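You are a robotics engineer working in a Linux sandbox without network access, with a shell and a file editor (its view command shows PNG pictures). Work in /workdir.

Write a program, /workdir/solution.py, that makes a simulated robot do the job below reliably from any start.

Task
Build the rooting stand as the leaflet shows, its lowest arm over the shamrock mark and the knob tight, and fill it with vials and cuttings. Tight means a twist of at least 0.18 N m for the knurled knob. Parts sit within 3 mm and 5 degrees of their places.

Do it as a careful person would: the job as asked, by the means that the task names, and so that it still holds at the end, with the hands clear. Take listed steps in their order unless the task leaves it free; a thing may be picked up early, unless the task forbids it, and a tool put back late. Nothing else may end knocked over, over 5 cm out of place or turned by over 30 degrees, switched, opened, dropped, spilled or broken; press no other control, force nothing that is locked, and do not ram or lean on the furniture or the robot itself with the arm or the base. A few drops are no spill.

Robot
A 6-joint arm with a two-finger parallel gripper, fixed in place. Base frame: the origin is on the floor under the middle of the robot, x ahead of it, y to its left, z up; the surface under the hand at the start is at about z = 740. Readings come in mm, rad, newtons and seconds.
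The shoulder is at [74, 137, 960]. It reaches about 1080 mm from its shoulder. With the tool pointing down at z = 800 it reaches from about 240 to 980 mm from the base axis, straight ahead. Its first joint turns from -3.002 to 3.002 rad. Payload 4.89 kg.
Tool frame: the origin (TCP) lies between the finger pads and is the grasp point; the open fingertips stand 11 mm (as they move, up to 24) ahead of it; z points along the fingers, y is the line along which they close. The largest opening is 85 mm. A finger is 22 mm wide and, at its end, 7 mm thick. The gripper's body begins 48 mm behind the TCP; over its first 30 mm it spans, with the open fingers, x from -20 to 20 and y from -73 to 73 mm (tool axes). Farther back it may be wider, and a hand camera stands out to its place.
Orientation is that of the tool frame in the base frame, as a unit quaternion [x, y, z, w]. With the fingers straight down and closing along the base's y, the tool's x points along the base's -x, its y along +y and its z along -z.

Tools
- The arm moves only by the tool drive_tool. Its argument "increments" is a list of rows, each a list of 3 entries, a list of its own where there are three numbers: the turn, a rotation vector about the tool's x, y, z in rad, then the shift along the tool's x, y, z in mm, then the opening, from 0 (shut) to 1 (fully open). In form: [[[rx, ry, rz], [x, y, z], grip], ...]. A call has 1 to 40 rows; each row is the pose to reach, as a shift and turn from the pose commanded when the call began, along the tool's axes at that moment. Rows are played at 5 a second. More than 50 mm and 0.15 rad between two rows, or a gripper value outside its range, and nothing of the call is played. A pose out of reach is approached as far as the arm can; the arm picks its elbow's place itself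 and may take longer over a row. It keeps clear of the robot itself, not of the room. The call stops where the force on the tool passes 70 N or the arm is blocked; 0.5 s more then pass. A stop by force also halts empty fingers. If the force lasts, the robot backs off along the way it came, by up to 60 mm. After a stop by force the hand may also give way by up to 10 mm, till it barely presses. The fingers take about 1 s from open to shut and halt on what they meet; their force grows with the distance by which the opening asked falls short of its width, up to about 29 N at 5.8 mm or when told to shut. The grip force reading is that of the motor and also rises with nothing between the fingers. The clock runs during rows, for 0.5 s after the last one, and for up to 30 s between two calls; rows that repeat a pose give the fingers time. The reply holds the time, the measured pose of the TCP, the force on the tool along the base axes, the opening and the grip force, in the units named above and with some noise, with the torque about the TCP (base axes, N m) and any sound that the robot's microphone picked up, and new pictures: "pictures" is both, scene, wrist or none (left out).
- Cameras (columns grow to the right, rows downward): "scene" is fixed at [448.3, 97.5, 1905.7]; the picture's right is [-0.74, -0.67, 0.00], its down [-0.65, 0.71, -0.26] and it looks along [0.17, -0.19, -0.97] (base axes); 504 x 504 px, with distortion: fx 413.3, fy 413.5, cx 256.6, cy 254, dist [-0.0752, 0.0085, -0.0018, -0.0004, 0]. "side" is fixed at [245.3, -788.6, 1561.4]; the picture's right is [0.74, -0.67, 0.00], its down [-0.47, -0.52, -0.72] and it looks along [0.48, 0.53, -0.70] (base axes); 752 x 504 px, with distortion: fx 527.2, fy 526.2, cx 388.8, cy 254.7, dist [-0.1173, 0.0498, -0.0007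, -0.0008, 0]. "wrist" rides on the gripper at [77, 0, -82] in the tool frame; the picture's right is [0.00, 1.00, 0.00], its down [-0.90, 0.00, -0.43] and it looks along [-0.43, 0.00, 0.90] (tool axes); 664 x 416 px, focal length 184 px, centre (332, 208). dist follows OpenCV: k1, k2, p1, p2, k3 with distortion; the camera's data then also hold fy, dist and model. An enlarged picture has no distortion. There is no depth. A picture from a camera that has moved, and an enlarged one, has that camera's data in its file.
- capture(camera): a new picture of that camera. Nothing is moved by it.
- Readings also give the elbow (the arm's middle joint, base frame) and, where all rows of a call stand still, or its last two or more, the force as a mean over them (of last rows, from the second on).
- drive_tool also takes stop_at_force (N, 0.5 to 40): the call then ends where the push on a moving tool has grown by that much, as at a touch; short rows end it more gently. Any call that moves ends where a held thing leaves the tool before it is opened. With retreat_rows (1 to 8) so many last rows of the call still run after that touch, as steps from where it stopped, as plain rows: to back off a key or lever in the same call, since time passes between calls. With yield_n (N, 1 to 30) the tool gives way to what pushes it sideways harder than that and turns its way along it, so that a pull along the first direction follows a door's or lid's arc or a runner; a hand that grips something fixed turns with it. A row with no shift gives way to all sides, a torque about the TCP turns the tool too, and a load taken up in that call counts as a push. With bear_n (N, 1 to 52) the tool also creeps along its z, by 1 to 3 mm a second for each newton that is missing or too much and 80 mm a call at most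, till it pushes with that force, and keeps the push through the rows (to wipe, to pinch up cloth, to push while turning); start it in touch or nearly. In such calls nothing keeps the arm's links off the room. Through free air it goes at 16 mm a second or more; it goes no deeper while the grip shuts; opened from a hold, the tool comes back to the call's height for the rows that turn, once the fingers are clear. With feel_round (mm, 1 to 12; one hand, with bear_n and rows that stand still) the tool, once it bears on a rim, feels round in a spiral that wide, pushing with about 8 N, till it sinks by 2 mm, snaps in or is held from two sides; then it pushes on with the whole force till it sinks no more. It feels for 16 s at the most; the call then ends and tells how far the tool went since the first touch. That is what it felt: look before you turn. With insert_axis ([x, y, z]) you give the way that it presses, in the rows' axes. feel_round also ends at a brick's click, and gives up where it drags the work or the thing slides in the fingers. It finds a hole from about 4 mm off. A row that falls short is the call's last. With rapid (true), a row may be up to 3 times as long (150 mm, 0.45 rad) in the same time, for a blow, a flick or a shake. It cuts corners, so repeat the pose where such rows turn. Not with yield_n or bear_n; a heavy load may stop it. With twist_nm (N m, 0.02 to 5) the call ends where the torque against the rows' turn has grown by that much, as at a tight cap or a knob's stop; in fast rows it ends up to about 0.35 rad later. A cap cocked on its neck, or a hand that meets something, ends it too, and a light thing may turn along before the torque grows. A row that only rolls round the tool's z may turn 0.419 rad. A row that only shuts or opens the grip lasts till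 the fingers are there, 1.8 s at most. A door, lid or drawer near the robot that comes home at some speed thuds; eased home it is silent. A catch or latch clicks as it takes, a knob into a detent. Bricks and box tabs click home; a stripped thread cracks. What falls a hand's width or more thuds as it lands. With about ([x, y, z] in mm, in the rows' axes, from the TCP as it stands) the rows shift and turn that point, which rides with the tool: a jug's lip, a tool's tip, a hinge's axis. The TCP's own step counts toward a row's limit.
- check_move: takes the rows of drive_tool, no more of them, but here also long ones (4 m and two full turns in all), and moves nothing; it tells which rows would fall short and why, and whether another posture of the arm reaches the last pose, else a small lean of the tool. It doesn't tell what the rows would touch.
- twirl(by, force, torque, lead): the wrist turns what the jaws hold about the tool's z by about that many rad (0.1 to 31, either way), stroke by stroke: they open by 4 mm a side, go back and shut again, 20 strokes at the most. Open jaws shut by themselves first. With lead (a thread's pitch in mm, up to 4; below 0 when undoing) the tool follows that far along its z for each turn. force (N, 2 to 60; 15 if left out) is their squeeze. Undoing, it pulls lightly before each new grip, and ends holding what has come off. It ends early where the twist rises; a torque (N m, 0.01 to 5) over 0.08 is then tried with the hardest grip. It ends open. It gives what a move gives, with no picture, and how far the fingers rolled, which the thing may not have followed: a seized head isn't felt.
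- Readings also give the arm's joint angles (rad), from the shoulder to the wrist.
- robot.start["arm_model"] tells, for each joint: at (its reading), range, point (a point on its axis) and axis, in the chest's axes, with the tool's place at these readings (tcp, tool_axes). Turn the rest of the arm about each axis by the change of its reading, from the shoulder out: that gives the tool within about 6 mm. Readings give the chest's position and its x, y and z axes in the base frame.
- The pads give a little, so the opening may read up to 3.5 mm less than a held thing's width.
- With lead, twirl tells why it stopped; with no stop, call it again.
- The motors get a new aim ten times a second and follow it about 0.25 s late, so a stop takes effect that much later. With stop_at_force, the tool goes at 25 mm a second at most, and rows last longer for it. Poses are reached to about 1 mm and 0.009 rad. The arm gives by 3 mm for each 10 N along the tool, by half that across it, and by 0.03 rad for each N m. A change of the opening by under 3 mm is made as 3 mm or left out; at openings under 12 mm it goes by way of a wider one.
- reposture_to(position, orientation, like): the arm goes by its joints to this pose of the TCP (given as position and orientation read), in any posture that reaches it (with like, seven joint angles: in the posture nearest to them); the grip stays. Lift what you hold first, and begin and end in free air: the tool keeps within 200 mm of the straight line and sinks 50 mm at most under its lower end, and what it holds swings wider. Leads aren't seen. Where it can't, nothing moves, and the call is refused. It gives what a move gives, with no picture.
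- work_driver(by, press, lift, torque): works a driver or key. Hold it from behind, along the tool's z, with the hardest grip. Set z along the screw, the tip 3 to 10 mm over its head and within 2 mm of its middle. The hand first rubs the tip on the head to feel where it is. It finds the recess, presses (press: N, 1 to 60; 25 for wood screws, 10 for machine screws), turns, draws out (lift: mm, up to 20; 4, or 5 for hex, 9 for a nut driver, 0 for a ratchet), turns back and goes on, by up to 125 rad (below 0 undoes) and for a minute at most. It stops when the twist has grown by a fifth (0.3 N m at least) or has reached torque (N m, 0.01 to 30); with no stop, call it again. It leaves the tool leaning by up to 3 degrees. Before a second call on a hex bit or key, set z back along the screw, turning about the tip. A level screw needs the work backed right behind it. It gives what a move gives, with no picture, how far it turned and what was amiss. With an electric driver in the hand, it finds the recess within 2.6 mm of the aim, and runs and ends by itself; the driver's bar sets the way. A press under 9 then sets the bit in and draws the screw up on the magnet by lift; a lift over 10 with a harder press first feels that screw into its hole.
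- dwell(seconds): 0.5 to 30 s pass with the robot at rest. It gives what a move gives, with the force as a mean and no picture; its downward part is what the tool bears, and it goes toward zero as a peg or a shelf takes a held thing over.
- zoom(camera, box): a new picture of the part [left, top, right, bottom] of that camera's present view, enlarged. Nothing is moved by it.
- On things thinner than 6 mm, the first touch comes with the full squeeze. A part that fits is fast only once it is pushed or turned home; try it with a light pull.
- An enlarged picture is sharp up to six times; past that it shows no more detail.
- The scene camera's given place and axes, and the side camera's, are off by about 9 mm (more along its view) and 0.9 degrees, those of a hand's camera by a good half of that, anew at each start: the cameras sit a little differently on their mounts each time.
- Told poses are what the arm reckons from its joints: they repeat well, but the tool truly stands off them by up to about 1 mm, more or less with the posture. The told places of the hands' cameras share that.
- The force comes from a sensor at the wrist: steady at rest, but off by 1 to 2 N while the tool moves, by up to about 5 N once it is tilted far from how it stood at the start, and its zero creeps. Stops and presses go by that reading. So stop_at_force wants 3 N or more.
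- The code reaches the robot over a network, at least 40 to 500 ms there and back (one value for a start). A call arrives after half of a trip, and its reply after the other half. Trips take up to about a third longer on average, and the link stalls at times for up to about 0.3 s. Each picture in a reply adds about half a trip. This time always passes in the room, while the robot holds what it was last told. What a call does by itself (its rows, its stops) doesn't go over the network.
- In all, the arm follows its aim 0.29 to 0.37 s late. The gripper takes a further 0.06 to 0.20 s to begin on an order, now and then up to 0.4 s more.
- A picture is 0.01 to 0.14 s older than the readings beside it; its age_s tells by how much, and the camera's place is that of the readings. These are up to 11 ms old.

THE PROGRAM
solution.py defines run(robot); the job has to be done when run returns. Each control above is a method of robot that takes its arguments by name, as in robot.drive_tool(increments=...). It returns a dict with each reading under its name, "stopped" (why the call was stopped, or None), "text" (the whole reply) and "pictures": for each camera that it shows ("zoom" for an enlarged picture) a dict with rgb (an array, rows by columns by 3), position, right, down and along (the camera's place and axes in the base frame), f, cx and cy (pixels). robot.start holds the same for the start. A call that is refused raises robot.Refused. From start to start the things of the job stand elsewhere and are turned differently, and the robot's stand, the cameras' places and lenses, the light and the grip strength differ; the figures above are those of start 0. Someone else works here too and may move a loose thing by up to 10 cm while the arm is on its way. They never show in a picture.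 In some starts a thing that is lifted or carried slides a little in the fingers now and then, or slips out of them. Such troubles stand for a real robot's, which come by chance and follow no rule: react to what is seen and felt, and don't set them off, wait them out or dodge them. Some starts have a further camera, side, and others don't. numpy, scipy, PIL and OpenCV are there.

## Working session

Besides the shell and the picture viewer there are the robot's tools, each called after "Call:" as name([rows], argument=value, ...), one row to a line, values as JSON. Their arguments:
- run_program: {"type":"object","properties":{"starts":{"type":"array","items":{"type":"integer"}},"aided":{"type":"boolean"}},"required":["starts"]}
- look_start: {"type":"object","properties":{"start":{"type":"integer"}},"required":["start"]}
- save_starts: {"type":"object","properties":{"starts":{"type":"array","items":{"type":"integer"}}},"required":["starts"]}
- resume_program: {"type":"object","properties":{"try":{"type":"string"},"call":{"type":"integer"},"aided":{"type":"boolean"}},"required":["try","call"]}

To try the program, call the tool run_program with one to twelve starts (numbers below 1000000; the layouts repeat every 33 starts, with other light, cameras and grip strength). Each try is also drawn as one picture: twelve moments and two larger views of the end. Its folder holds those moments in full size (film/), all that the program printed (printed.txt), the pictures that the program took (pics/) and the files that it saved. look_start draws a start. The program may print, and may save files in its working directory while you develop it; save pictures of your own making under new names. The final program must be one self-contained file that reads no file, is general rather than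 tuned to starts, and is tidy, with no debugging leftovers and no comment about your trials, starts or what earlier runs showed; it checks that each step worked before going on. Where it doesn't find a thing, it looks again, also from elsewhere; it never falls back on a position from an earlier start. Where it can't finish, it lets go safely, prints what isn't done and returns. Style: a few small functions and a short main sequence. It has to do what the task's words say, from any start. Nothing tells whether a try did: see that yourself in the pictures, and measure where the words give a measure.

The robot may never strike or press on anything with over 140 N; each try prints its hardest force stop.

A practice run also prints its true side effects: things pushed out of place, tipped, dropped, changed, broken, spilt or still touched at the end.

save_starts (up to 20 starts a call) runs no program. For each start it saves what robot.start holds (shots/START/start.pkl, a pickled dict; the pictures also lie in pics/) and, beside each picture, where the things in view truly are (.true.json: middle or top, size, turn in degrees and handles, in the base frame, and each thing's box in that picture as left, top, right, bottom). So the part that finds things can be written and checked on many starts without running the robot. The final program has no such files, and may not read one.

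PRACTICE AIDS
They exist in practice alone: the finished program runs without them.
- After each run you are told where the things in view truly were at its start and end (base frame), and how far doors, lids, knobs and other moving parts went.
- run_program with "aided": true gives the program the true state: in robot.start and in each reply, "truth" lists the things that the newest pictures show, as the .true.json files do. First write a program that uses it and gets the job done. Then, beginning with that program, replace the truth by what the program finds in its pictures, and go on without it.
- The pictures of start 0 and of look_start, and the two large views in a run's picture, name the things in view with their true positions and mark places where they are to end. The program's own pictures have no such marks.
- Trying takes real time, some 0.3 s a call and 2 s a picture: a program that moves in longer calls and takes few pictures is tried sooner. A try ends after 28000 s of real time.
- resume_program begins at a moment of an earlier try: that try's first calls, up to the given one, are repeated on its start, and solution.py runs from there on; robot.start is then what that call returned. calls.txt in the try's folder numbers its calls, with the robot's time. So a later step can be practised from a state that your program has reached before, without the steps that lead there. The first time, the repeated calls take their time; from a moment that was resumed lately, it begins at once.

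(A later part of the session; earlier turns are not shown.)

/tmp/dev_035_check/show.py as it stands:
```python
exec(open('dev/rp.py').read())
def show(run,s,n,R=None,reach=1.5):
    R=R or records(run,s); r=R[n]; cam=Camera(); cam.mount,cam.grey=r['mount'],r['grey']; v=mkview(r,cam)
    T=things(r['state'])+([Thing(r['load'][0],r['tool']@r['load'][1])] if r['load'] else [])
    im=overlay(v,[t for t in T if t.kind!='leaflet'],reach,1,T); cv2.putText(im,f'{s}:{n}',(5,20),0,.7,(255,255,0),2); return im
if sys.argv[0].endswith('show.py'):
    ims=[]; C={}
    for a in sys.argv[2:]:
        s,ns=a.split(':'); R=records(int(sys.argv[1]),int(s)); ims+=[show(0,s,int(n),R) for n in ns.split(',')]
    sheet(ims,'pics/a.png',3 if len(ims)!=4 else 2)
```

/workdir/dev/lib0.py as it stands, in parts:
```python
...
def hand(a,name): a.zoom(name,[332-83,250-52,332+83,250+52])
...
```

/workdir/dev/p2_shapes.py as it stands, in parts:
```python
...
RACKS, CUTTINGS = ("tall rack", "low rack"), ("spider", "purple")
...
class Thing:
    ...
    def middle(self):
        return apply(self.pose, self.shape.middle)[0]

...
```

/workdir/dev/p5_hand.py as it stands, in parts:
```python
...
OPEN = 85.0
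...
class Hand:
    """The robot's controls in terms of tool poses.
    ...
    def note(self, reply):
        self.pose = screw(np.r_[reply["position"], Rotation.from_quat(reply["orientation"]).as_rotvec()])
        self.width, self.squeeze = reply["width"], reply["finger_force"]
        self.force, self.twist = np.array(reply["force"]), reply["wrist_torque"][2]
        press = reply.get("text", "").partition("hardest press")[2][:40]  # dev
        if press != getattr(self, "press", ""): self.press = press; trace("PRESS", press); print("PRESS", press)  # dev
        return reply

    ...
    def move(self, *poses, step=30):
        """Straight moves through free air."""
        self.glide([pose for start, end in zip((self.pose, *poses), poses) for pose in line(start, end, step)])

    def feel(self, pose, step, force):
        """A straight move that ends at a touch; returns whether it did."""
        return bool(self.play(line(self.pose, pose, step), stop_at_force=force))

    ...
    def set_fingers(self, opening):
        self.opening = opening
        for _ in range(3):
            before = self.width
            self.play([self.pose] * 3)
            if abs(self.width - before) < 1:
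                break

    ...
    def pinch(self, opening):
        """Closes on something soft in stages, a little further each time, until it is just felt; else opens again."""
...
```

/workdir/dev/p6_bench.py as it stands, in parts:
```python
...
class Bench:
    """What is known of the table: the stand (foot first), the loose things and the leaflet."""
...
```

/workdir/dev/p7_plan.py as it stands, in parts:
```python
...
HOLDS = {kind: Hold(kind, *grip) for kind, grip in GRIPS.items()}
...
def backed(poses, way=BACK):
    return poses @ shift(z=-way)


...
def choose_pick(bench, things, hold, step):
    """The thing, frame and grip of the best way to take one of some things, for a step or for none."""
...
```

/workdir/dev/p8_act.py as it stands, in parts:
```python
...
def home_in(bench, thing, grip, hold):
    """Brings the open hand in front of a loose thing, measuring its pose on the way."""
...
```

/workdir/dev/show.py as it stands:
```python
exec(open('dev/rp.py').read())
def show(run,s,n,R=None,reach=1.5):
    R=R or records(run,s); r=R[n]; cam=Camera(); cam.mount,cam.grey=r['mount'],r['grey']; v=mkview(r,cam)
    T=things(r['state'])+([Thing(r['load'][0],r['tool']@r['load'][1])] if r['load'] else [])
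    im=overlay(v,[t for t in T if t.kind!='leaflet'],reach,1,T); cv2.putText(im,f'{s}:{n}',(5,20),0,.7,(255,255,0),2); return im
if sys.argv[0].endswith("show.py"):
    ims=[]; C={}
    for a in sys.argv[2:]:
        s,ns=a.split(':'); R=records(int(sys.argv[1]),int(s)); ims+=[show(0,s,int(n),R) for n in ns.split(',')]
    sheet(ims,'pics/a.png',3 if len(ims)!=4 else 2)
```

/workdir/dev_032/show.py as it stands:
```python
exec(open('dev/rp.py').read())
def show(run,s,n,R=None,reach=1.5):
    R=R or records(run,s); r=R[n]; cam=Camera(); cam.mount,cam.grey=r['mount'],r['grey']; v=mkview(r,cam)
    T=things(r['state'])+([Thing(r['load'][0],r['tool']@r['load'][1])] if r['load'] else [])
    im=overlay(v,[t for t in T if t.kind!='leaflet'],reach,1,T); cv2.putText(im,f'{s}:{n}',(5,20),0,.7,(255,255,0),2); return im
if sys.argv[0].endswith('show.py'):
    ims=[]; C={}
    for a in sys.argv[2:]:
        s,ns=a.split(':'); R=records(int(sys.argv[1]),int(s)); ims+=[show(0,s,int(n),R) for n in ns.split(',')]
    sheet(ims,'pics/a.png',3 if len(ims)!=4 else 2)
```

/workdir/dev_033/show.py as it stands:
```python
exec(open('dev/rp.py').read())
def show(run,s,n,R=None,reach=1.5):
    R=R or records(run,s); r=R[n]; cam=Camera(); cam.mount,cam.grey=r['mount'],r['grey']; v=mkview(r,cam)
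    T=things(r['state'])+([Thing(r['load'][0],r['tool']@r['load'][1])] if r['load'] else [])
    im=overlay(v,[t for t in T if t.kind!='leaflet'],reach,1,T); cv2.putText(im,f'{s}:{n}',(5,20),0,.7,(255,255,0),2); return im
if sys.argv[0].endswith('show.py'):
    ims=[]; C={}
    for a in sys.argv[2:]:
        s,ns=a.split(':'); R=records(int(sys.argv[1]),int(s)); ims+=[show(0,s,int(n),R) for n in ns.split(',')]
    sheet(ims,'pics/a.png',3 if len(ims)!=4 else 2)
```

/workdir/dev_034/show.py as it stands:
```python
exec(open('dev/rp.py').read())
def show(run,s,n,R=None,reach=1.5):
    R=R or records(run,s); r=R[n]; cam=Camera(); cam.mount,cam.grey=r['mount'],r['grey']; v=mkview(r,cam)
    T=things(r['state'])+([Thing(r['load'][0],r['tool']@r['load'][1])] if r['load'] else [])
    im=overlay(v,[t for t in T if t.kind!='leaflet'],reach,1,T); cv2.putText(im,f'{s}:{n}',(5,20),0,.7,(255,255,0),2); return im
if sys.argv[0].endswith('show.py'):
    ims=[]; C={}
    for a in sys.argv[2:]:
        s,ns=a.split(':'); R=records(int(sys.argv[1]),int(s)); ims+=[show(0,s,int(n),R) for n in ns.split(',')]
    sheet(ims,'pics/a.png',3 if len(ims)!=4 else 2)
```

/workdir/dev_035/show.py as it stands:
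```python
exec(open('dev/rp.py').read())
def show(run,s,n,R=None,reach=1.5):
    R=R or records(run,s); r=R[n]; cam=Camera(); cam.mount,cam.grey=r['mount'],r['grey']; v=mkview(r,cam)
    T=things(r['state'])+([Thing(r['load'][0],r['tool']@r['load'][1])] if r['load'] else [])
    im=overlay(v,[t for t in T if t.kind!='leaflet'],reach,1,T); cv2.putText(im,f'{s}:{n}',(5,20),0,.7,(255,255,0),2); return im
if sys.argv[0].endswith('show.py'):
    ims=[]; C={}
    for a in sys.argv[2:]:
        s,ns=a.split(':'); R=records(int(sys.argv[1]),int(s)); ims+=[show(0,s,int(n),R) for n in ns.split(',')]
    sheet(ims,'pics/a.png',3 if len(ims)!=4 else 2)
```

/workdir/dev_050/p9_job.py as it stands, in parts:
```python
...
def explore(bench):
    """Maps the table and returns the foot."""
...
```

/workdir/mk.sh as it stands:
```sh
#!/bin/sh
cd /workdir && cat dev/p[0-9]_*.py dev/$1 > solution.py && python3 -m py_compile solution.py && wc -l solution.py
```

Call:
run_program(starts=[105,106])

```text
start 105: the program ran to its end; ended at 897 s after 660 calls; force stops 0; side effects: none; picture: runs/058_start105/film.png
truly, at the start (base frame, mm): marble foot middle [675.0, 275.0, 838.0], turned -89.0 degrees; foot collar middle [587.0, 112.0, 746.0], turned 84.0 degrees; long sleeve middle [843.0, 602.0, 760.0], turned 17.0 degrees; oak arm middle [544.0, 637.0, 746.0], turned -166.0 degrees; spacer ring middle [319.0, 404.0, 748.0], turned 102.0 degrees; oak arm middle [626.0, 406.0, 746.0], turned 158.0 degrees; spacer ring middle [745.0, 403.0, 748.0], turned -29.0 degrees; oak arm middle [665.0, 561.0, 746.0], turned 61.0 degrees; spacer ring middle [901.0, 529.0, 748.0], turned 146.0 degrees; oak arm middle [512.0, 350.0, 746.0], turned 112.0 degrees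; top washer middle [521.0, 526.0, 744.0], turned 12.0 degrees; blue vial middle [436.0, 258.0, 776.0], turned 5.0 degrees; spider plantlet middle [293.0, -148.0, 754.0], turned 108.0 degrees; blue vial middle [582.0, 21.0, 776.0], turned -154.0 degrees; purple cutting middle [759.0, 188.0, 757.0], turned -170.0 degrees; blue vial middle [872.0, -53.0, 776.0], turned -81.0 degrees
truly, at the end (base frame, mm): marble foot middle [675.0, 275.0, 838.0], turned -89.0 degrees; foot collar middle [587.0, 112.0, 746.0], turned 84.0 degrees; long sleeve middle [843.0, 602.0, 760.0], turned 17.0 degrees; oak arm middle [544.0, 637.0, 746.0], turned -166.0 degrees; spacer ring middle [319.0, 404.0, 748.0], turned 102.0 degrees; oak arm middle [626.0, 406.0, 746.0], turned 158.0 degrees; spacer ring middle [745.0, 403.0, 748.0], turned -29.0 degrees; oak arm middle [665.0, 561.0, 746.0], turned 61.0 degrees; spacer ring middle [901.0, 529.0, 748.0], turned 146.0 degrees; oak arm middle [512.0, 350.0, 746.0], turned 112.0 degrees; top washer middle [521.0, 526.0, 744.0], turned 12.0 degrees; blue vial middle [436.0, 258.0, 776.0], turned 5.0 degrees; spider plantlet middle [293.0, -148.0, 754.0], turned 108.0 degrees; blue vial middle [582.0, 21.0, 776.0], turned -154.0 degrees; purple cutting middle [759.0, 188.0, 757.0], turned -170.0 degrees; blue vial middle [872.0, -53.0, 776.0], turned -81.0 degrees

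start 106: the program ran to its end; ended at 1003 s after 660 calls; force stops 0; side effects: none; picture: runs/058_start106/film.png
truly, at the start (base frame, mm): marble foot middle [310.0, 432.0, 838.0], turned -74.0 degrees; foot collar middle [473.0, 651.0, 746.0], turned 151.0 degrees; long sleeve middle [73.0, 591.0, 760.0], turned 179.0 degrees; oak arm middle [40.0, 729.0, 746.0], turned 137.0 degrees; spacer ring middle [528.0, 612.0, 748.0], turned -177.0 degrees; oak arm middle [213.0, 684.0, 746.0], turned -8.0 degrees; spacer ring middle [333.0, 882.0, 748.0], turned 75.0 degrees; oak arm middle [371.0, 786.0, 746.0], turned -61.0 degrees; spacer ring middle [327.0, 650.0, 748.0], turned -101.0 degrees; oak arm middle [189.0, 926.0, 746.0], turned -92.0 degrees; top washer middle [385.0, 570.0, 744.0], turned -106.0 degrees; blue vial middle [481.0, 487.0, 776.0], turned -49.0 degrees; spider plantlet middle [890.0, 257.0, 753.0], turned -126.0 degrees; blue vial middle [473.0, 210.0, 776.0], turned -106.0 degrees; purple cutting middle [484.0, 408.0, 757.0], turned 160.0 degrees; blue vial middle [548.0, 501.0, 776.0], turned 149.0 degrees
truly, at the end (base frame, mm): marble foot middle [310.0, 432.0, 838.0], turned -74.0 degrees; foot collar middle [473.0, 651.0, 746.0], turned 151.0 degrees; long sleeve middle [73.0, 591.0, 760.0], turned 179.0 degrees; oak arm middle [40.0, 729.0, 746.0], turned 137.0 degrees; spacer ring middle [528.0, 612.0, 748.0], turned -177.0 degrees; oak arm middle [213.0, 684.0, 746.0], turned -8.0 degrees; spacer ring middle [333.0, 882.0, 748.0], turned 75.0 degrees; oak arm middle [371.0, 786.0, 746.0], turned -61.0 degrees; spacer ring middle [327.0, 650.0, 748.0], turned -101.0 degrees; oak arm middle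 [189.0, 926.0, 746.0], turned -92.0 degrees; top washer middle [385.0, 570.0, 744.0], turned -106.0 degrees; blue vial middle [481.0, 487.0, 776.0], turned -49.0 degrees; spider plantlet middle [890.0, 257.0, 753.0], turned -126.0 degrees; blue vial middle [473.0, 210.0, 776.0], turned -106.0 degrees; purple cutting middle [484.0, 408.0, 757.0], turned 160.0 degrees; blue vial middle [548.0, 501.0, 776.0], turned 149.0 degrees
```

```bash
cd /workdir && python3 - <<'E'
import numpy as np
A=np.vstack([np.loadtxt(f'runs/058_start{s}/pinch.txt') for s in (105,106)])
for d in np.unique(A[:,0]):
    B=A[A[:,0]==d]
    print('%.1f'%d, ' '.join('%.1f%s%s'%(b[2]-b[3], '' if b[4]==b[3] else '(%+.1f)'%(b[4]-b[3]), '' if b[5]==b[4] else '[%+.1f]'%(b[5]-b[4])) for b in B), '  t',B[:,6].max())
print(np.histogram(A[:,2]-A[:,1],np.arange(-1.2,1.21,.2)))
E
```

```text
0.6 0.0 0.0 0.0 0.0 0.0 0.0 0.0 0.0   t 1.5
0.8 0.0 0.0 0.0 0.0 0.0 0.0 0.0 0.0   t 1.5
1.0 0.0 0.0 0.0 0.0 0.0 0.0 0.0 0.0   t 1.5
1.2 0.0 0.0 0.0 0.0 0.0 0.0 0.0 0.0   t 1.5
1.4 0.0 0.0 0.0 0.0 0.0 0.0 0.0 0.0   t 1.4
1.6 0.0 0.0 0.0 0.0 0.0 0.0 0.0 0.0   t 1.5
1.8 2.8 0.0 0.0 2.8 2.8 0.0 0.0 2.8   t 1.5
2.0 0.0 3.2 0.0 3.2 2.8 3.0 2.8 3.2   t 1.5
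2.2 3.2 2.8 3.2 2.8 3.2 3.0 3.3 2.8   t 1.5
2.4 2.8 3.2 3.2 2.8 3.0 3.2 3.3 2.8   t 1.5
2.6 3.2 2.8 3.2 3.2 2.8 2.8 3.3 2.8   t 1.4
2.8 2.8 2.8 2.8 3.2 3.2 2.8 2.8 2.8   t 1.4
3.0 2.8 3.2 3.2 3.2 2.8 3.2 3.3 2.8   t 1.4
3.2 3.2 3.2 2.8 3.2 2.8 3.2 3.3 2.8   t 1.5
3.4 4.0 3.2 3.2 3.2 2.8 2.8 4.0 2.8   t 1.5
3.6 4.0 4.0 4.0 3.2 3.2 4.0 4.1 3.9   t 1.5
3.8 4.0 4.0 4.0 4.0 3.9 4.1 4.0 3.9   t 1.4
4.0 4.0 4.0 4.0 4.0 4.0 4.1 4.1 4.0   t 1.6
4.2 4.0 4.0 4.0 4.0 3.9 4.1 4.0 4.0   t 1.7
4.4 4.0 4.0 4.8 4.0 3.9 4.0 4.7 4.7   t 1.7
4.6 4.4 4.0 5.2 5.2 5.1 4.1 4.0 4.7   t 1.7
4.8 5.2 5.2 5.2 5.2 5.2 4.8 5.2 4.7   t 1.7
5.0 4.8 5.2 5.2 4.8 4.7 4.8 5.2 5.1   t 1.7
5.2 5.2 5.2 5.2 4.8 5.1 5.4 5.2 5.1   t 1.7
5.4 5.2 6.0 4.8 5.2 5.1 5.4 4.9 4.7   t 1.7
5.6 6.0 6.0 5.2 6.0 5.8 6.1 5.2 6.0   t 1.7
5.8 6.0 6.0 6.0 6.0 6.0 6.0 6.4 6.0   t 1.7
6.0 6.0 6.0 6.0 6.0 6.0 6.0 5.8 6.0   t 1.7
6.2 6.0 6.0 6.4 6.0 6.0 6.1 6.0 6.0   t 1.8
6.4 6.0 6.0 6.0 6.0 5.8 6.1 6.0 6.0   t 1.6
6.6 7.2 6.8 6.8 6.4 6.8 6.1 6.7 7.3   t 1.8
6.8 6.8 6.8 7.2 6.8 7.2 7.3 7.2 7.3   t 1.8
7.0 7.2 7.2 6.8 7.2 7.1 6.9 6.7 7.3   t 1.8
(array([ 0,  0,  3, 18, 46, 48, 57, 53, 37,  2,  0,  0]), array([-1.20000000e+00, -1.00000000e+00, -8.00000000e-01, -6.00000000e-01,
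       -4.00000000e-01, -2.00000000e-01, -2.22044605e-16,  2.00000000e-01,
        4.00000000e-01,  6.00000000e-01,  8.00000000e-01,  1.00000000e+00,
        1.20000000e+00]))
```

```bash
cd /workdir && cat > dev/main_pinch4.py <<'E'


def run(robot):
    global _BENCH
    bench = _BENCH = Bench(Hand(robot)); hand = bench.hand
    explore(bench)
    out = open("pinch.txt", "w")
    def go(o, n=3):
        r = robot.drive_tool(increments=[[[0, 0, 0], [0, 0, 0], o / OPEN]] * n); hand.note(r)
        return "%.1f %.1f %d" % (r["width"], r["finger_force"], bool(r["stopped"]))
    rng = np.random.default_rng(2)
    for n, thing in enumerate(sorted([t for t in bench.loose if t.kind in CUTTINGS], key=lambda t: t.middle[0])[:3]):
        try:
            hold = HOLDS[thing.kind]
            thing, frame, grip = choose_pick(bench, [thing], hold, None)
            if thing is None: continue
            thing.pose, hand.opening = frame, hold.opening
            home_in(bench, thing, grip, hold)
            tool = thing.pose @ grip
            hand.move(backed(tool, 30)); hand.feel(tool, 4, 5)
            for k in range(24):
                go(38, 1); a = go(31.5 - k % 4 - rng.uniform(0, .6)); b = go(hand.width - 2.4); o = hand.width - 2.4; c = go(o)
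                f = np.mean([robot.dwell(seconds=0.5)["finger_force"] for _ in range(2)]); d = go(o)
                print(n, int(thing.kind == "spider"), k, a, b, c, "%.2f" % f, d, file=out, flush=True)
            hand.set_fingers(40); hand.move(backed(hand.pose), step=10)
        except Setback as e:
            print(e)
E
./mk.sh main_pinch4.py
```

```text
1717 solution.py
```

Call:
run_program(starts=[105,106,100])

```text
start 105: the program ran to its end; ended at 787 s after 573 calls; force stops 0; side effects: none; picture: runs/059_start105/film.png
truly, at the start (base frame, mm): marble foot middle [675.0, 275.0, 838.0], turned -89.0 degrees; foot collar middle [587.0, 112.0, 746.0], turned 84.0 degrees; long sleeve middle [843.0, 602.0, 760.0], turned 17.0 degrees; oak arm middle [544.0, 637.0, 746.0], turned -166.0 degrees; spacer ring middle [319.0, 404.0, 748.0], turned 102.0 degrees; oak arm middle [626.0, 406.0, 746.0], turned 158.0 degrees; spacer ring middle [745.0, 403.0, 748.0], turned -29.0 degrees; oak arm middle [665.0, 561.0, 746.0], turned 61.0 degrees; spacer ring middle [901.0, 529.0, 748.0], turned 146.0 degrees; oak arm middle [512.0, 350.0, 746.0], turned 112.0 degrees; top washer middle [521.0, 526.0, 744.0], turned 12.0 degrees; blue vial middle [436.0, 258.0, 776.0], turned 5.0 degrees; spider plantlet middle [293.0, -148.0, 754.0], turned 108.0 degrees; blue vial middle [582.0, 21.0, 776.0], turned -154.0 degrees; purple cutting middle [759.0, 188.0, 757.0], turned -170.0 degrees; blue vial middle [872.0, -53.0, 776.0], turned -81.0 degrees
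truly, at the end (base frame, mm): marble foot middle [675.0, 275.0, 838.0], turned -89.0 degrees; foot collar middle [587.0, 112.0, 746.0], turned 84.0 degrees; long sleeve middle [843.0, 602.0, 760.0], turned 17.0 degrees; oak arm middle [544.0, 637.0, 746.0], turned -166.0 degrees; spacer ring middle [319.0, 404.0, 748.0], turned 102.0 degrees; oak arm middle [626.0, 406.0, 746.0], turned 158.0 degrees; spacer ring middle [745.0, 403.0, 748.0], turned -29.0 degrees; oak arm middle [665.0, 561.0, 746.0], turned 61.0 degrees; spacer ring middle [901.0, 529.0, 748.0], turned 146.0 degrees; oak arm middle [512.0, 350.0, 746.0], turned 112.0 degrees; top washer middle [521.0, 526.0, 744.0], turned 12.0 degrees; blue vial middle [436.0, 258.0, 776.0], turned 5.0 degrees; spider plantlet middle [293.0, -151.0, 754.0], turned 89.0 degrees; blue vial middle [582.0, 21.0, 776.0], turned -154.0 degrees; purple cutting middle [759.0, 189.0, 757.0], turned -173.0 degrees; blue vial middle [872.0, -53.0, 776.0], turned -81.0 degrees

start 106: the program ran to its end; ended at 867 s after 575 calls; force stops 0; side effects: rs cutting1 broken; picture: runs/059_start106/film.png
truly, at the start (base frame, mm): marble foot middle [310.0, 432.0, 838.0], turned -74.0 degrees; foot collar middle [473.0, 651.0, 746.0], turned 151.0 degrees; long sleeve middle [73.0, 591.0, 760.0], turned 179.0 degrees; oak arm middle [40.0, 729.0, 746.0], turned 137.0 degrees; spacer ring middle [528.0, 612.0, 748.0], turned -177.0 degrees; oak arm middle [213.0, 684.0, 746.0], turned -8.0 degrees; spacer ring middle [333.0, 882.0, 748.0], turned 75.0 degrees; oak arm middle [371.0, 786.0, 746.0], turned -61.0 degrees; spacer ring middle [327.0, 650.0, 748.0], turned -101.0 degrees; oak arm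 middle [189.0, 926.0, 746.0], turned -92.0 degrees; top washer middle [385.0, 570.0, 744.0], turned -106.0 degrees; blue vial middle [481.0, 487.0, 776.0], turned -49.0 degrees; spider plantlet middle [890.0, 257.0, 753.0], turned -126.0 degrees; blue vial middle [473.0, 210.0, 776.0], turned -106.0 degrees; purple cutting middle [484.0, 408.0, 757.0], turned 160.0 degrees; blue vial middle [548.0, 501.0, 776.0], turned 149.0 degrees
truly, at the end (base frame, mm): marble foot middle [310.0, 432.0, 838.0], turned -74.0 degrees; foot collar middle [473.0, 651.0, 746.0], turned 151.0 degrees; long sleeve middle [73.0, 591.0, 760.0], turned 179.0 degrees; oak arm middle [40.0, 729.0, 746.0], turned 137.0 degrees; spacer ring middle [528.0, 612.0, 748.0], turned -177.0 degrees; oak arm middle [213.0, 684.0, 746.0], turned -8.0 degrees; spacer ring middle [333.0, 882.0, 748.0], turned 75.0 degrees; oak arm middle [371.0, 786.0, 746.0], turned -61.0 degrees; spacer ring middle [327.0, 650.0, 748.0], turned -101.0 degrees; oak arm middle [189.0, 926.0, 746.0], turned -92.0 degrees; top washer middle [385.0, 570.0, 744.0], turned -106.0 degrees; blue vial middle [481.0, 487.0, 776.0], turned -49.0 degrees; spider plantlet middle [890.0, 257.0, 753.0], turned -126.0 degrees; blue vial middle [473.0, 210.0, 776.0], turned -106.0 degrees; purple cutting middle [484.0, 409.0, 757.0], turned 159.0 degrees; blue vial middle [548.0, 501.0, 776.0], turned 149.0 degrees

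start 100: the program ran to its end; ended at 339 s after 214 calls; force stops 0; side effects: none; picture: runs/059_start100/film.png
truly, at the start (base frame, mm): marble foot middle [199.0, 443.0, 838.0], turned 59.0 degrees; foot collar middle [-70.0, 802.0, 746.0], turned -43.0 degrees; long sleeve middle [270.0, 577.0, 760.0], turned -51.0 degrees; oak arm middle [106.0, 772.0, 746.0], turned 134.0 degrees; spacer ring middle [151.0, 678.0, 748.0], turned -129.0 degrees; oak arm middle [36.0, 490.0, 746.0], turned -149.0 degrees; spacer ring middle [283.0, 828.0, 748.0], turned 69.0 degrees; oak arm middle [150.0, 841.0, 746.0], turned -60.0 degrees; spacer ring middle [54.0, 625.0, 748.0], turned 68.0 degrees; oak arm middle [301.0, 964.0, 746.0], turned -161.0 degrees; top washer middle [224.0, 749.0, 744.0], turned -156.0 degrees; blue vial middle [542.0, 185.0, 776.0], turned -3.0 degrees; spider plantlet middle [338.0, 206.0, 754.0], turned 149.0 degrees; blue vial middle [715.0, 416.0, 776.0], turned -77.0 degrees; purple cutting middle [508.0, 477.0, 770.0], turned -124.0 degrees; blue vial middle [383.0, 619.0, 776.0], turned 111.0 degrees
truly, at the end (base frame, mm): marble foot middle [199.0, 443.0, 838.0], turned 59.0 degrees; foot collar middle [-70.0, 802.0, 746.0], turned -43.0 degrees; long sleeve middle [270.0, 577.0, 760.0], turned -51.0 degrees; oak arm middle [106.0, 772.0, 746.0], turned 134.0 degrees; spacer ring middle [151.0, 678.0, 748.0], turned -129.0 degrees; oak arm middle [36.0, 490.0, 746.0], turned -149.0 degrees; spacer ring middle [283.0, 828.0, 748.0], turned 69.0 degrees; oak arm middle [150.0, 841.0, 746.0], turned -60.0 degrees; spacer ring middle [54.0, 625.0, 748.0], turned 68.0 degrees; oak arm middle [301.0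, 964.0, 746.0], turned -161.0 degrees; top washer middle [224.0, 749.0, 744.0], turned -156.0 degrees; blue vial middle [542.0, 185.0, 776.0], turned -3.0 degrees; spider plantlet middle [341.0, 204.0, 754.0], turned 150.0 degrees; blue vial middle [715.0, 416.0, 776.0], turned -77.0 degrees; purple cutting middle [508.0, 477.0, 770.0], turned -124.0 degrees; blue vial middle [383.0, 619.0, 776.0], turned 111.0 degrees
the grip is not free after all
```

```bash
cd /workdir && python3 - <<'E'
import numpy as np
for s in (105,106,100):
  A=np.loadtxt(f'runs/059_start{s}/pinch.txt')
  for n in np.unique(A[:,0]):
    B=A[A[:,0]==n]; B=B[np.argsort(-B[:,6],kind='stable')]
    print(s,int(n),'spider' if B[0,1] else 'purple',' '.join('%.1f>%.1f/%.1f%s'%(b[6],b[13],b[12],('!b' if b[8] else '')+('!c(%.1f/%.0f)'%(b[9],b[10]) if b[11] or abs(b[9]-b[13])>.45 else '')+('!d' if b[15] else '')) for b in B))
E
```

```text
105 0 spider 28.8>26.0/0.3 28.8>26.0/0.2 28.4>25.6/0.6 28.4>26.0/0.5 28.4>25.6/0.7 28.0>25.6/0.7 27.6>25.2/0.5 27.6>25.2/0.7 27.2>24.8/0.5 26.8>24.4/1.6 26.8>24.4/1.3 26.8>24.8/1.1 26.8>24.4/1.9 26.4>24.0/1.4 26.4>24.4/1.6 26.4>24.4/1.2 26.4>24.0/1.4 26.4>24.4/1.4 26.0>24.0/1.8 26.0>24.0/1.6 26.0>24.0/1.9 25.6>23.6/2.0 25.6>23.6/1.9 25.6>24.0/1.9!c(26.0/1)
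105 1 spider 28.4>25.6/0.6 28.4>25.6/0.8 28.4>26.0/0.7 28.4>26.0/0.1 28.0>25.6/0.5 28.0>25.6/0.3 27.6>25.2/0.7 27.6>25.2/0.7 27.2>24.8/1.0 27.2>25.2/0.7 26.8>24.4/1.6 26.8>24.4/0.9 26.8>24.4/1.7 26.4>24.4/1.4 26.4>24.4/1.2 26.4>24.4/1.2 26.0>24.0/1.8 26.0>24.0/1.6 26.0>24.0/1.6 26.0>24.0/1.9 26.0>24.0/1.7 25.6>23.6/2.1 25.6>24.0/2.1 25.6>23.6/1.9
105 2 purple 28.8>26.0/0.7 28.8>26.0/0.2 28.4>25.6/0.8 28.4>26.0/0.8 28.0>25.2/0.5 28.0>25.2/1.0 28.0>25.2/0.8 28.0>25.6/0.8 27.6>24.8/0.9 27.2>24.8/1.0 27.2>24.8/0.9 26.8>24.4/1.3 26.8>24.4/1.3 26.8>24.4/1.1 26.4>24.0/1.2 26.4>24.0/1.7 26.4>24.0/1.3 26.4>24.4/1.2 26.0>24.0/1.7 26.0>24.0/1.8 25.6>23.6/2.0 25.6>23.6/2.1 25.6>23.6/1.9 25.2>23.2/2.5
106 0 purple 28.4>25.6/0.1 28.4>25.6/0.0 28.0>25.2/0.5 28.0>25.2/0.1 28.0>25.2/0.1 27.6>24.8/0.1 27.6>24.4/0.1 27.6>24.8/0.1 27.2>24.4/0.9 27.2>24.4/0.5 27.2>24.4/0.2 26.7>23.9/0.2 26.7>23.9/0.2 26.5>23.9/1.4 26.5>23.9/0.3 26.0>23.9/0.3!c(24.8/3) 26.0>23.2/0.6!c(23.7/1) 26.0>23.7/0.7 26.0>23.7/0.6 25.6>23.2/0.7 25.2>22.8/0.9 25.2>22.8/0.8 24.8>22.4/1.6 24.8>22.4/1.2
106 1 spider 28.8>26.0/0.5 28.0>25.6/0.3 28.0>25.2/0.5 28.0>25.2/0.8 28.0>25.6/0.8 27.6>25.2/0.7 27.6>25.2/0.9 27.2>24.8/0.8 27.2>24.8/1.6 27.2>24.8/1.6 27.2>24.8/1.1 26.7>24.4/1.5 26.7>23.9/1.8!c(24.4/2) 26.7>24.4/1.6 26.5>24.4/1.2 26.5>23.7/2.0 26.5>24.4/1.5 26.0>23.9/2.0 25.6>23.7/2.0 25.6>23.7/2.4 25.6>23.7/2.6 25.6>23.7/2.3 25.2>23.2/2.5 25.2>23.2/2.6
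106 2 purple 28.8>26.0/0.3 28.8>26.0/0.1 28.8>25.6/0.0 28.4>25.6/0.4 28.4>25.2/0.1 28.4>25.6/0.1 28.0>25.2/0.2 28.0>25.2/0.7 27.6>24.8/0.2 27.2>24.8/1.0 27.2>24.4/0.4 26.7>23.9/0.9 26.7>23.9/0.7 26.5>23.9/1.2!c(24.4/2) 26.5>23.7/0.8 26.5>23.9/0.8 26.0>23.9/1.4!c(24.8/5) 26.0>23.7/2.1 26.0>23.7/1.2 25.6>23.2/1.4 25.2>23.7/1.1!c(23.9/3) 25.2>22.8/1.8 25.2>22.8/1.6 24.8>23.2/1.7!c(25.6/2)
100 0 spider 28.8>25.9/0.3 28.8>25.9/0.7 28.5>25.6/0.7 28.5>25.9/0.8 28.5>25.6/0.5 28.5>25.6/0.5 27.5>25.3/1.3 27.5>25.3/1.3 27.5>25.3/0.9 26.9>25.0/1.6 26.9>25.0/1.4 26.9>25.0/1.0 26.9>25.0/1.4 26.9>24.3/1.0!c(25.0/2) 26.9>25.0/1.2 26.2>24.3/1.5 26.2>24.3/1.4 26.2>24.3/1.7 26.2>24.3/1.8 25.9>24.0/2.1 25.9>24.0/1.9 25.6>23.7/2.9 25.6>24.0/2.0 25.6>24.3/1.7!c(25.6/5)
```

```bash
cd /workdir && awk '$1==0 || $1==2' runs/059_start106/pinch.txt | cut -d' ' -f1,3- | paste - - | column -t; grep -n "choice\|homing\|play" runs/059_start106/trace.txt | tail -26 | cut -c1-200
```

```text
53: 151 homing 0.91 True [-0.26, 0.07, 0.68] []
54: 152   play 3 [482.50 401.70 799.00] miss [0.98, 0.3, 0.11] [0.17, -0.1, -0.1] F [0.1, -0.2, -0.3] T [0.04 0.02 0.01] w 40.00 0.10 t 117.70  
55: 153   play 8 5 [481.40 403.20 769.10] miss [-0.48, -0.74, 0.02] [-0.18, 0.24, 0.24] F [-0.2, -0.3, -0.1] T [0.06 -0.01 0.00] w 40.00 0.10 t 120.10  
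56: 341   play 3 [481.10 402.70 769.30] miss [0.0, 0.0, 0.0] [0.0, -0.0, -0.0] F [0.0, 0.3, 0.1] T [-0.02 0.02 0.00] w 40.00 0.00 t 355.90  
57: 342   play 3 [481.10 402.70 769.30] miss [0.0, 0.0, 0.0] [0.0, -0.0, -0.0] F [-0.5, 0.3, 0.0] T [-0.04 -0.04 -0.01] w 40.00 0.00 t 357.30  
58: 343   play 7 [480.10 399.30 813.70] miss [-0.03, -0.06, 0.46] [-0.0, 0.0, -0.0] F [0.1, 0.0, -1.1] T [0.02 0.04 -0.02] w 40.00 0.00 t 359.60  
59: 343 choice spider [556.0, 190.0, 755.0] cost 0.86 grip 0.81 place 0.00 tilt 90 at [-15.0, 0.0, 13.0]
60: 346   play 19 [519.00 69.70 890.80] miss [0.08, 0.26, 0.24] [-0.16, -0.04, -0.07] F [0.2, 0.4, 0.2] T [-0.05 0.03 0.01] w 40.00 0.00 t 364.40  
62: 347 homing 0.92 True [-0.32, -0.0, -0.54] []
63: 349   play 14 [560.30 183.90 813.60] miss [0.08, -0.2, 0.47] [0.18, -0.12, 0.07] F [0.3, 0.3, -0.1] T [-0.05 0.07 -0.01] w 40.00 0.00 t 368.30  
65: 350 homing 0.89 True [-0.43, -0.3, -0.33] []
66: 351   play 3 [560.30 183.50 799.60] miss [0.04, 0.18, -0.46] [0.03, 0.18, -0.09] F [0.1, 0.6, -0.2] T [-0.07 0.03 0.01] w 40.00 0.00 t 370.00  
67: 352   play 8 5 [559.70 185.60 769.10] miss [-0.35, 0.77, 0.11] [0.03, 0.18, -0.09] F [0.2, 0.5, -0.2] T [-0.07 0.05 0.01] w 40.00 0.10 t 372.50  
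68: 559   play 3 [559.10 185.50 769.10] miss [-0.0, 0.0, -0.0] [-0.0, -0.0, 0.0] F [0.1, -0.1, 0.3] T [0.03 0.02 0.00] w 40.00 0.00 t 610.10  
69: 560   play 3 [559.10 185.50 769.10] miss [-0.0, 0.0, -0.0] [-0.0, -0.0, 0.0] F [0.0, 0.2, 0.6] T [-0.03 0.01 0.01] w 40.00 0.10 t 611.50  
70: 561   play 7 [561.10 182.50 813.90] miss [-0.07, 0.08, 0.06] [-0.0, -0.0, 0.0] F [0.0, 0.6, -0.4] T [-0.08 0.01 -0.01] w 40.00 0.10 t 613.80  
71: 561 choice purple [850.0, 402.0, 756.0] cost 0.89 grip 0.86 place 0.00 tilt -72 at [14.0, 0.0, 20.0]
72: 564   play 19 [729.80 364.90 881.80] miss [-0.73, 0.8, -0.45] [0.2, 0.26, 0.42] F [-0.1, -0.8, 0.5] T [0.11 0.01 0.01] w 39.60 0.10 t 618.60  
74: 565 homing 0.89 True [-0.56, 0.7, 0.07] []
75: 567   play 14 [847.50 396.10 814.50] miss [-0.0, -0.01, -0.2] [-0.02, 0.12, -0.31] F [0.3, 0.2, 0.7] T [-0.03 0.07 0.01] w 39.60 0.10 t 622.50  
77: 568 homing 0.88 True [-0.59, 0.68, 0.36] []
78: 569   play 3 [847.70 396.90 800.20] miss [0.01, 0.15, -0.61] [-0.05, -0.15, 0.06] F [-0.1, -0.6, -0.1] T [0.08 0.01 0.01] w 39.60 0.10 t 624.30  
79: 570   play 8 5 [850.00 403.00 769.90] miss [0.64, 0.12, 0.38] [-0.22, -0.13, 0.1] F [0.3, -0.8, 0.4] T [0.11 0.06 0.04] w 39.60 0.00 t 626.70  
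80: 766   play 3 [850.40 402.40 769.80] miss [0.0, 0.0, 0.0] [-0.0, 0.0, -0.0] F [0.2, -0.8, 0.6] T [0.10 0.05 0.01] w 39.60 0.00 t 862.90  
81: 767   play 3 [850.40 402.40 769.80] miss [0.0, 0.0, 0.0] [-0.0, 0.0, -0.0] F [0.3, -0.6, 0.8] T [0.07 0.07 0.02] w 39.60 0.10 t 864.40  
82: 768   play 7 [847.40 394.80 813.70] miss [0.24, 0.07, 0.35] [0.09, 0.06, 0.01] F [0.4, -0.6, -0.5] T [0.10 0.07 0.00] w 39.60 0.20 t 866.60  bash: column: command not found
```

```bash
cd /workdir && grep -c view runs/059_start106/trace.txt; python3 dev/show.py 59 106:19,20,23,24
```

```text
26
```

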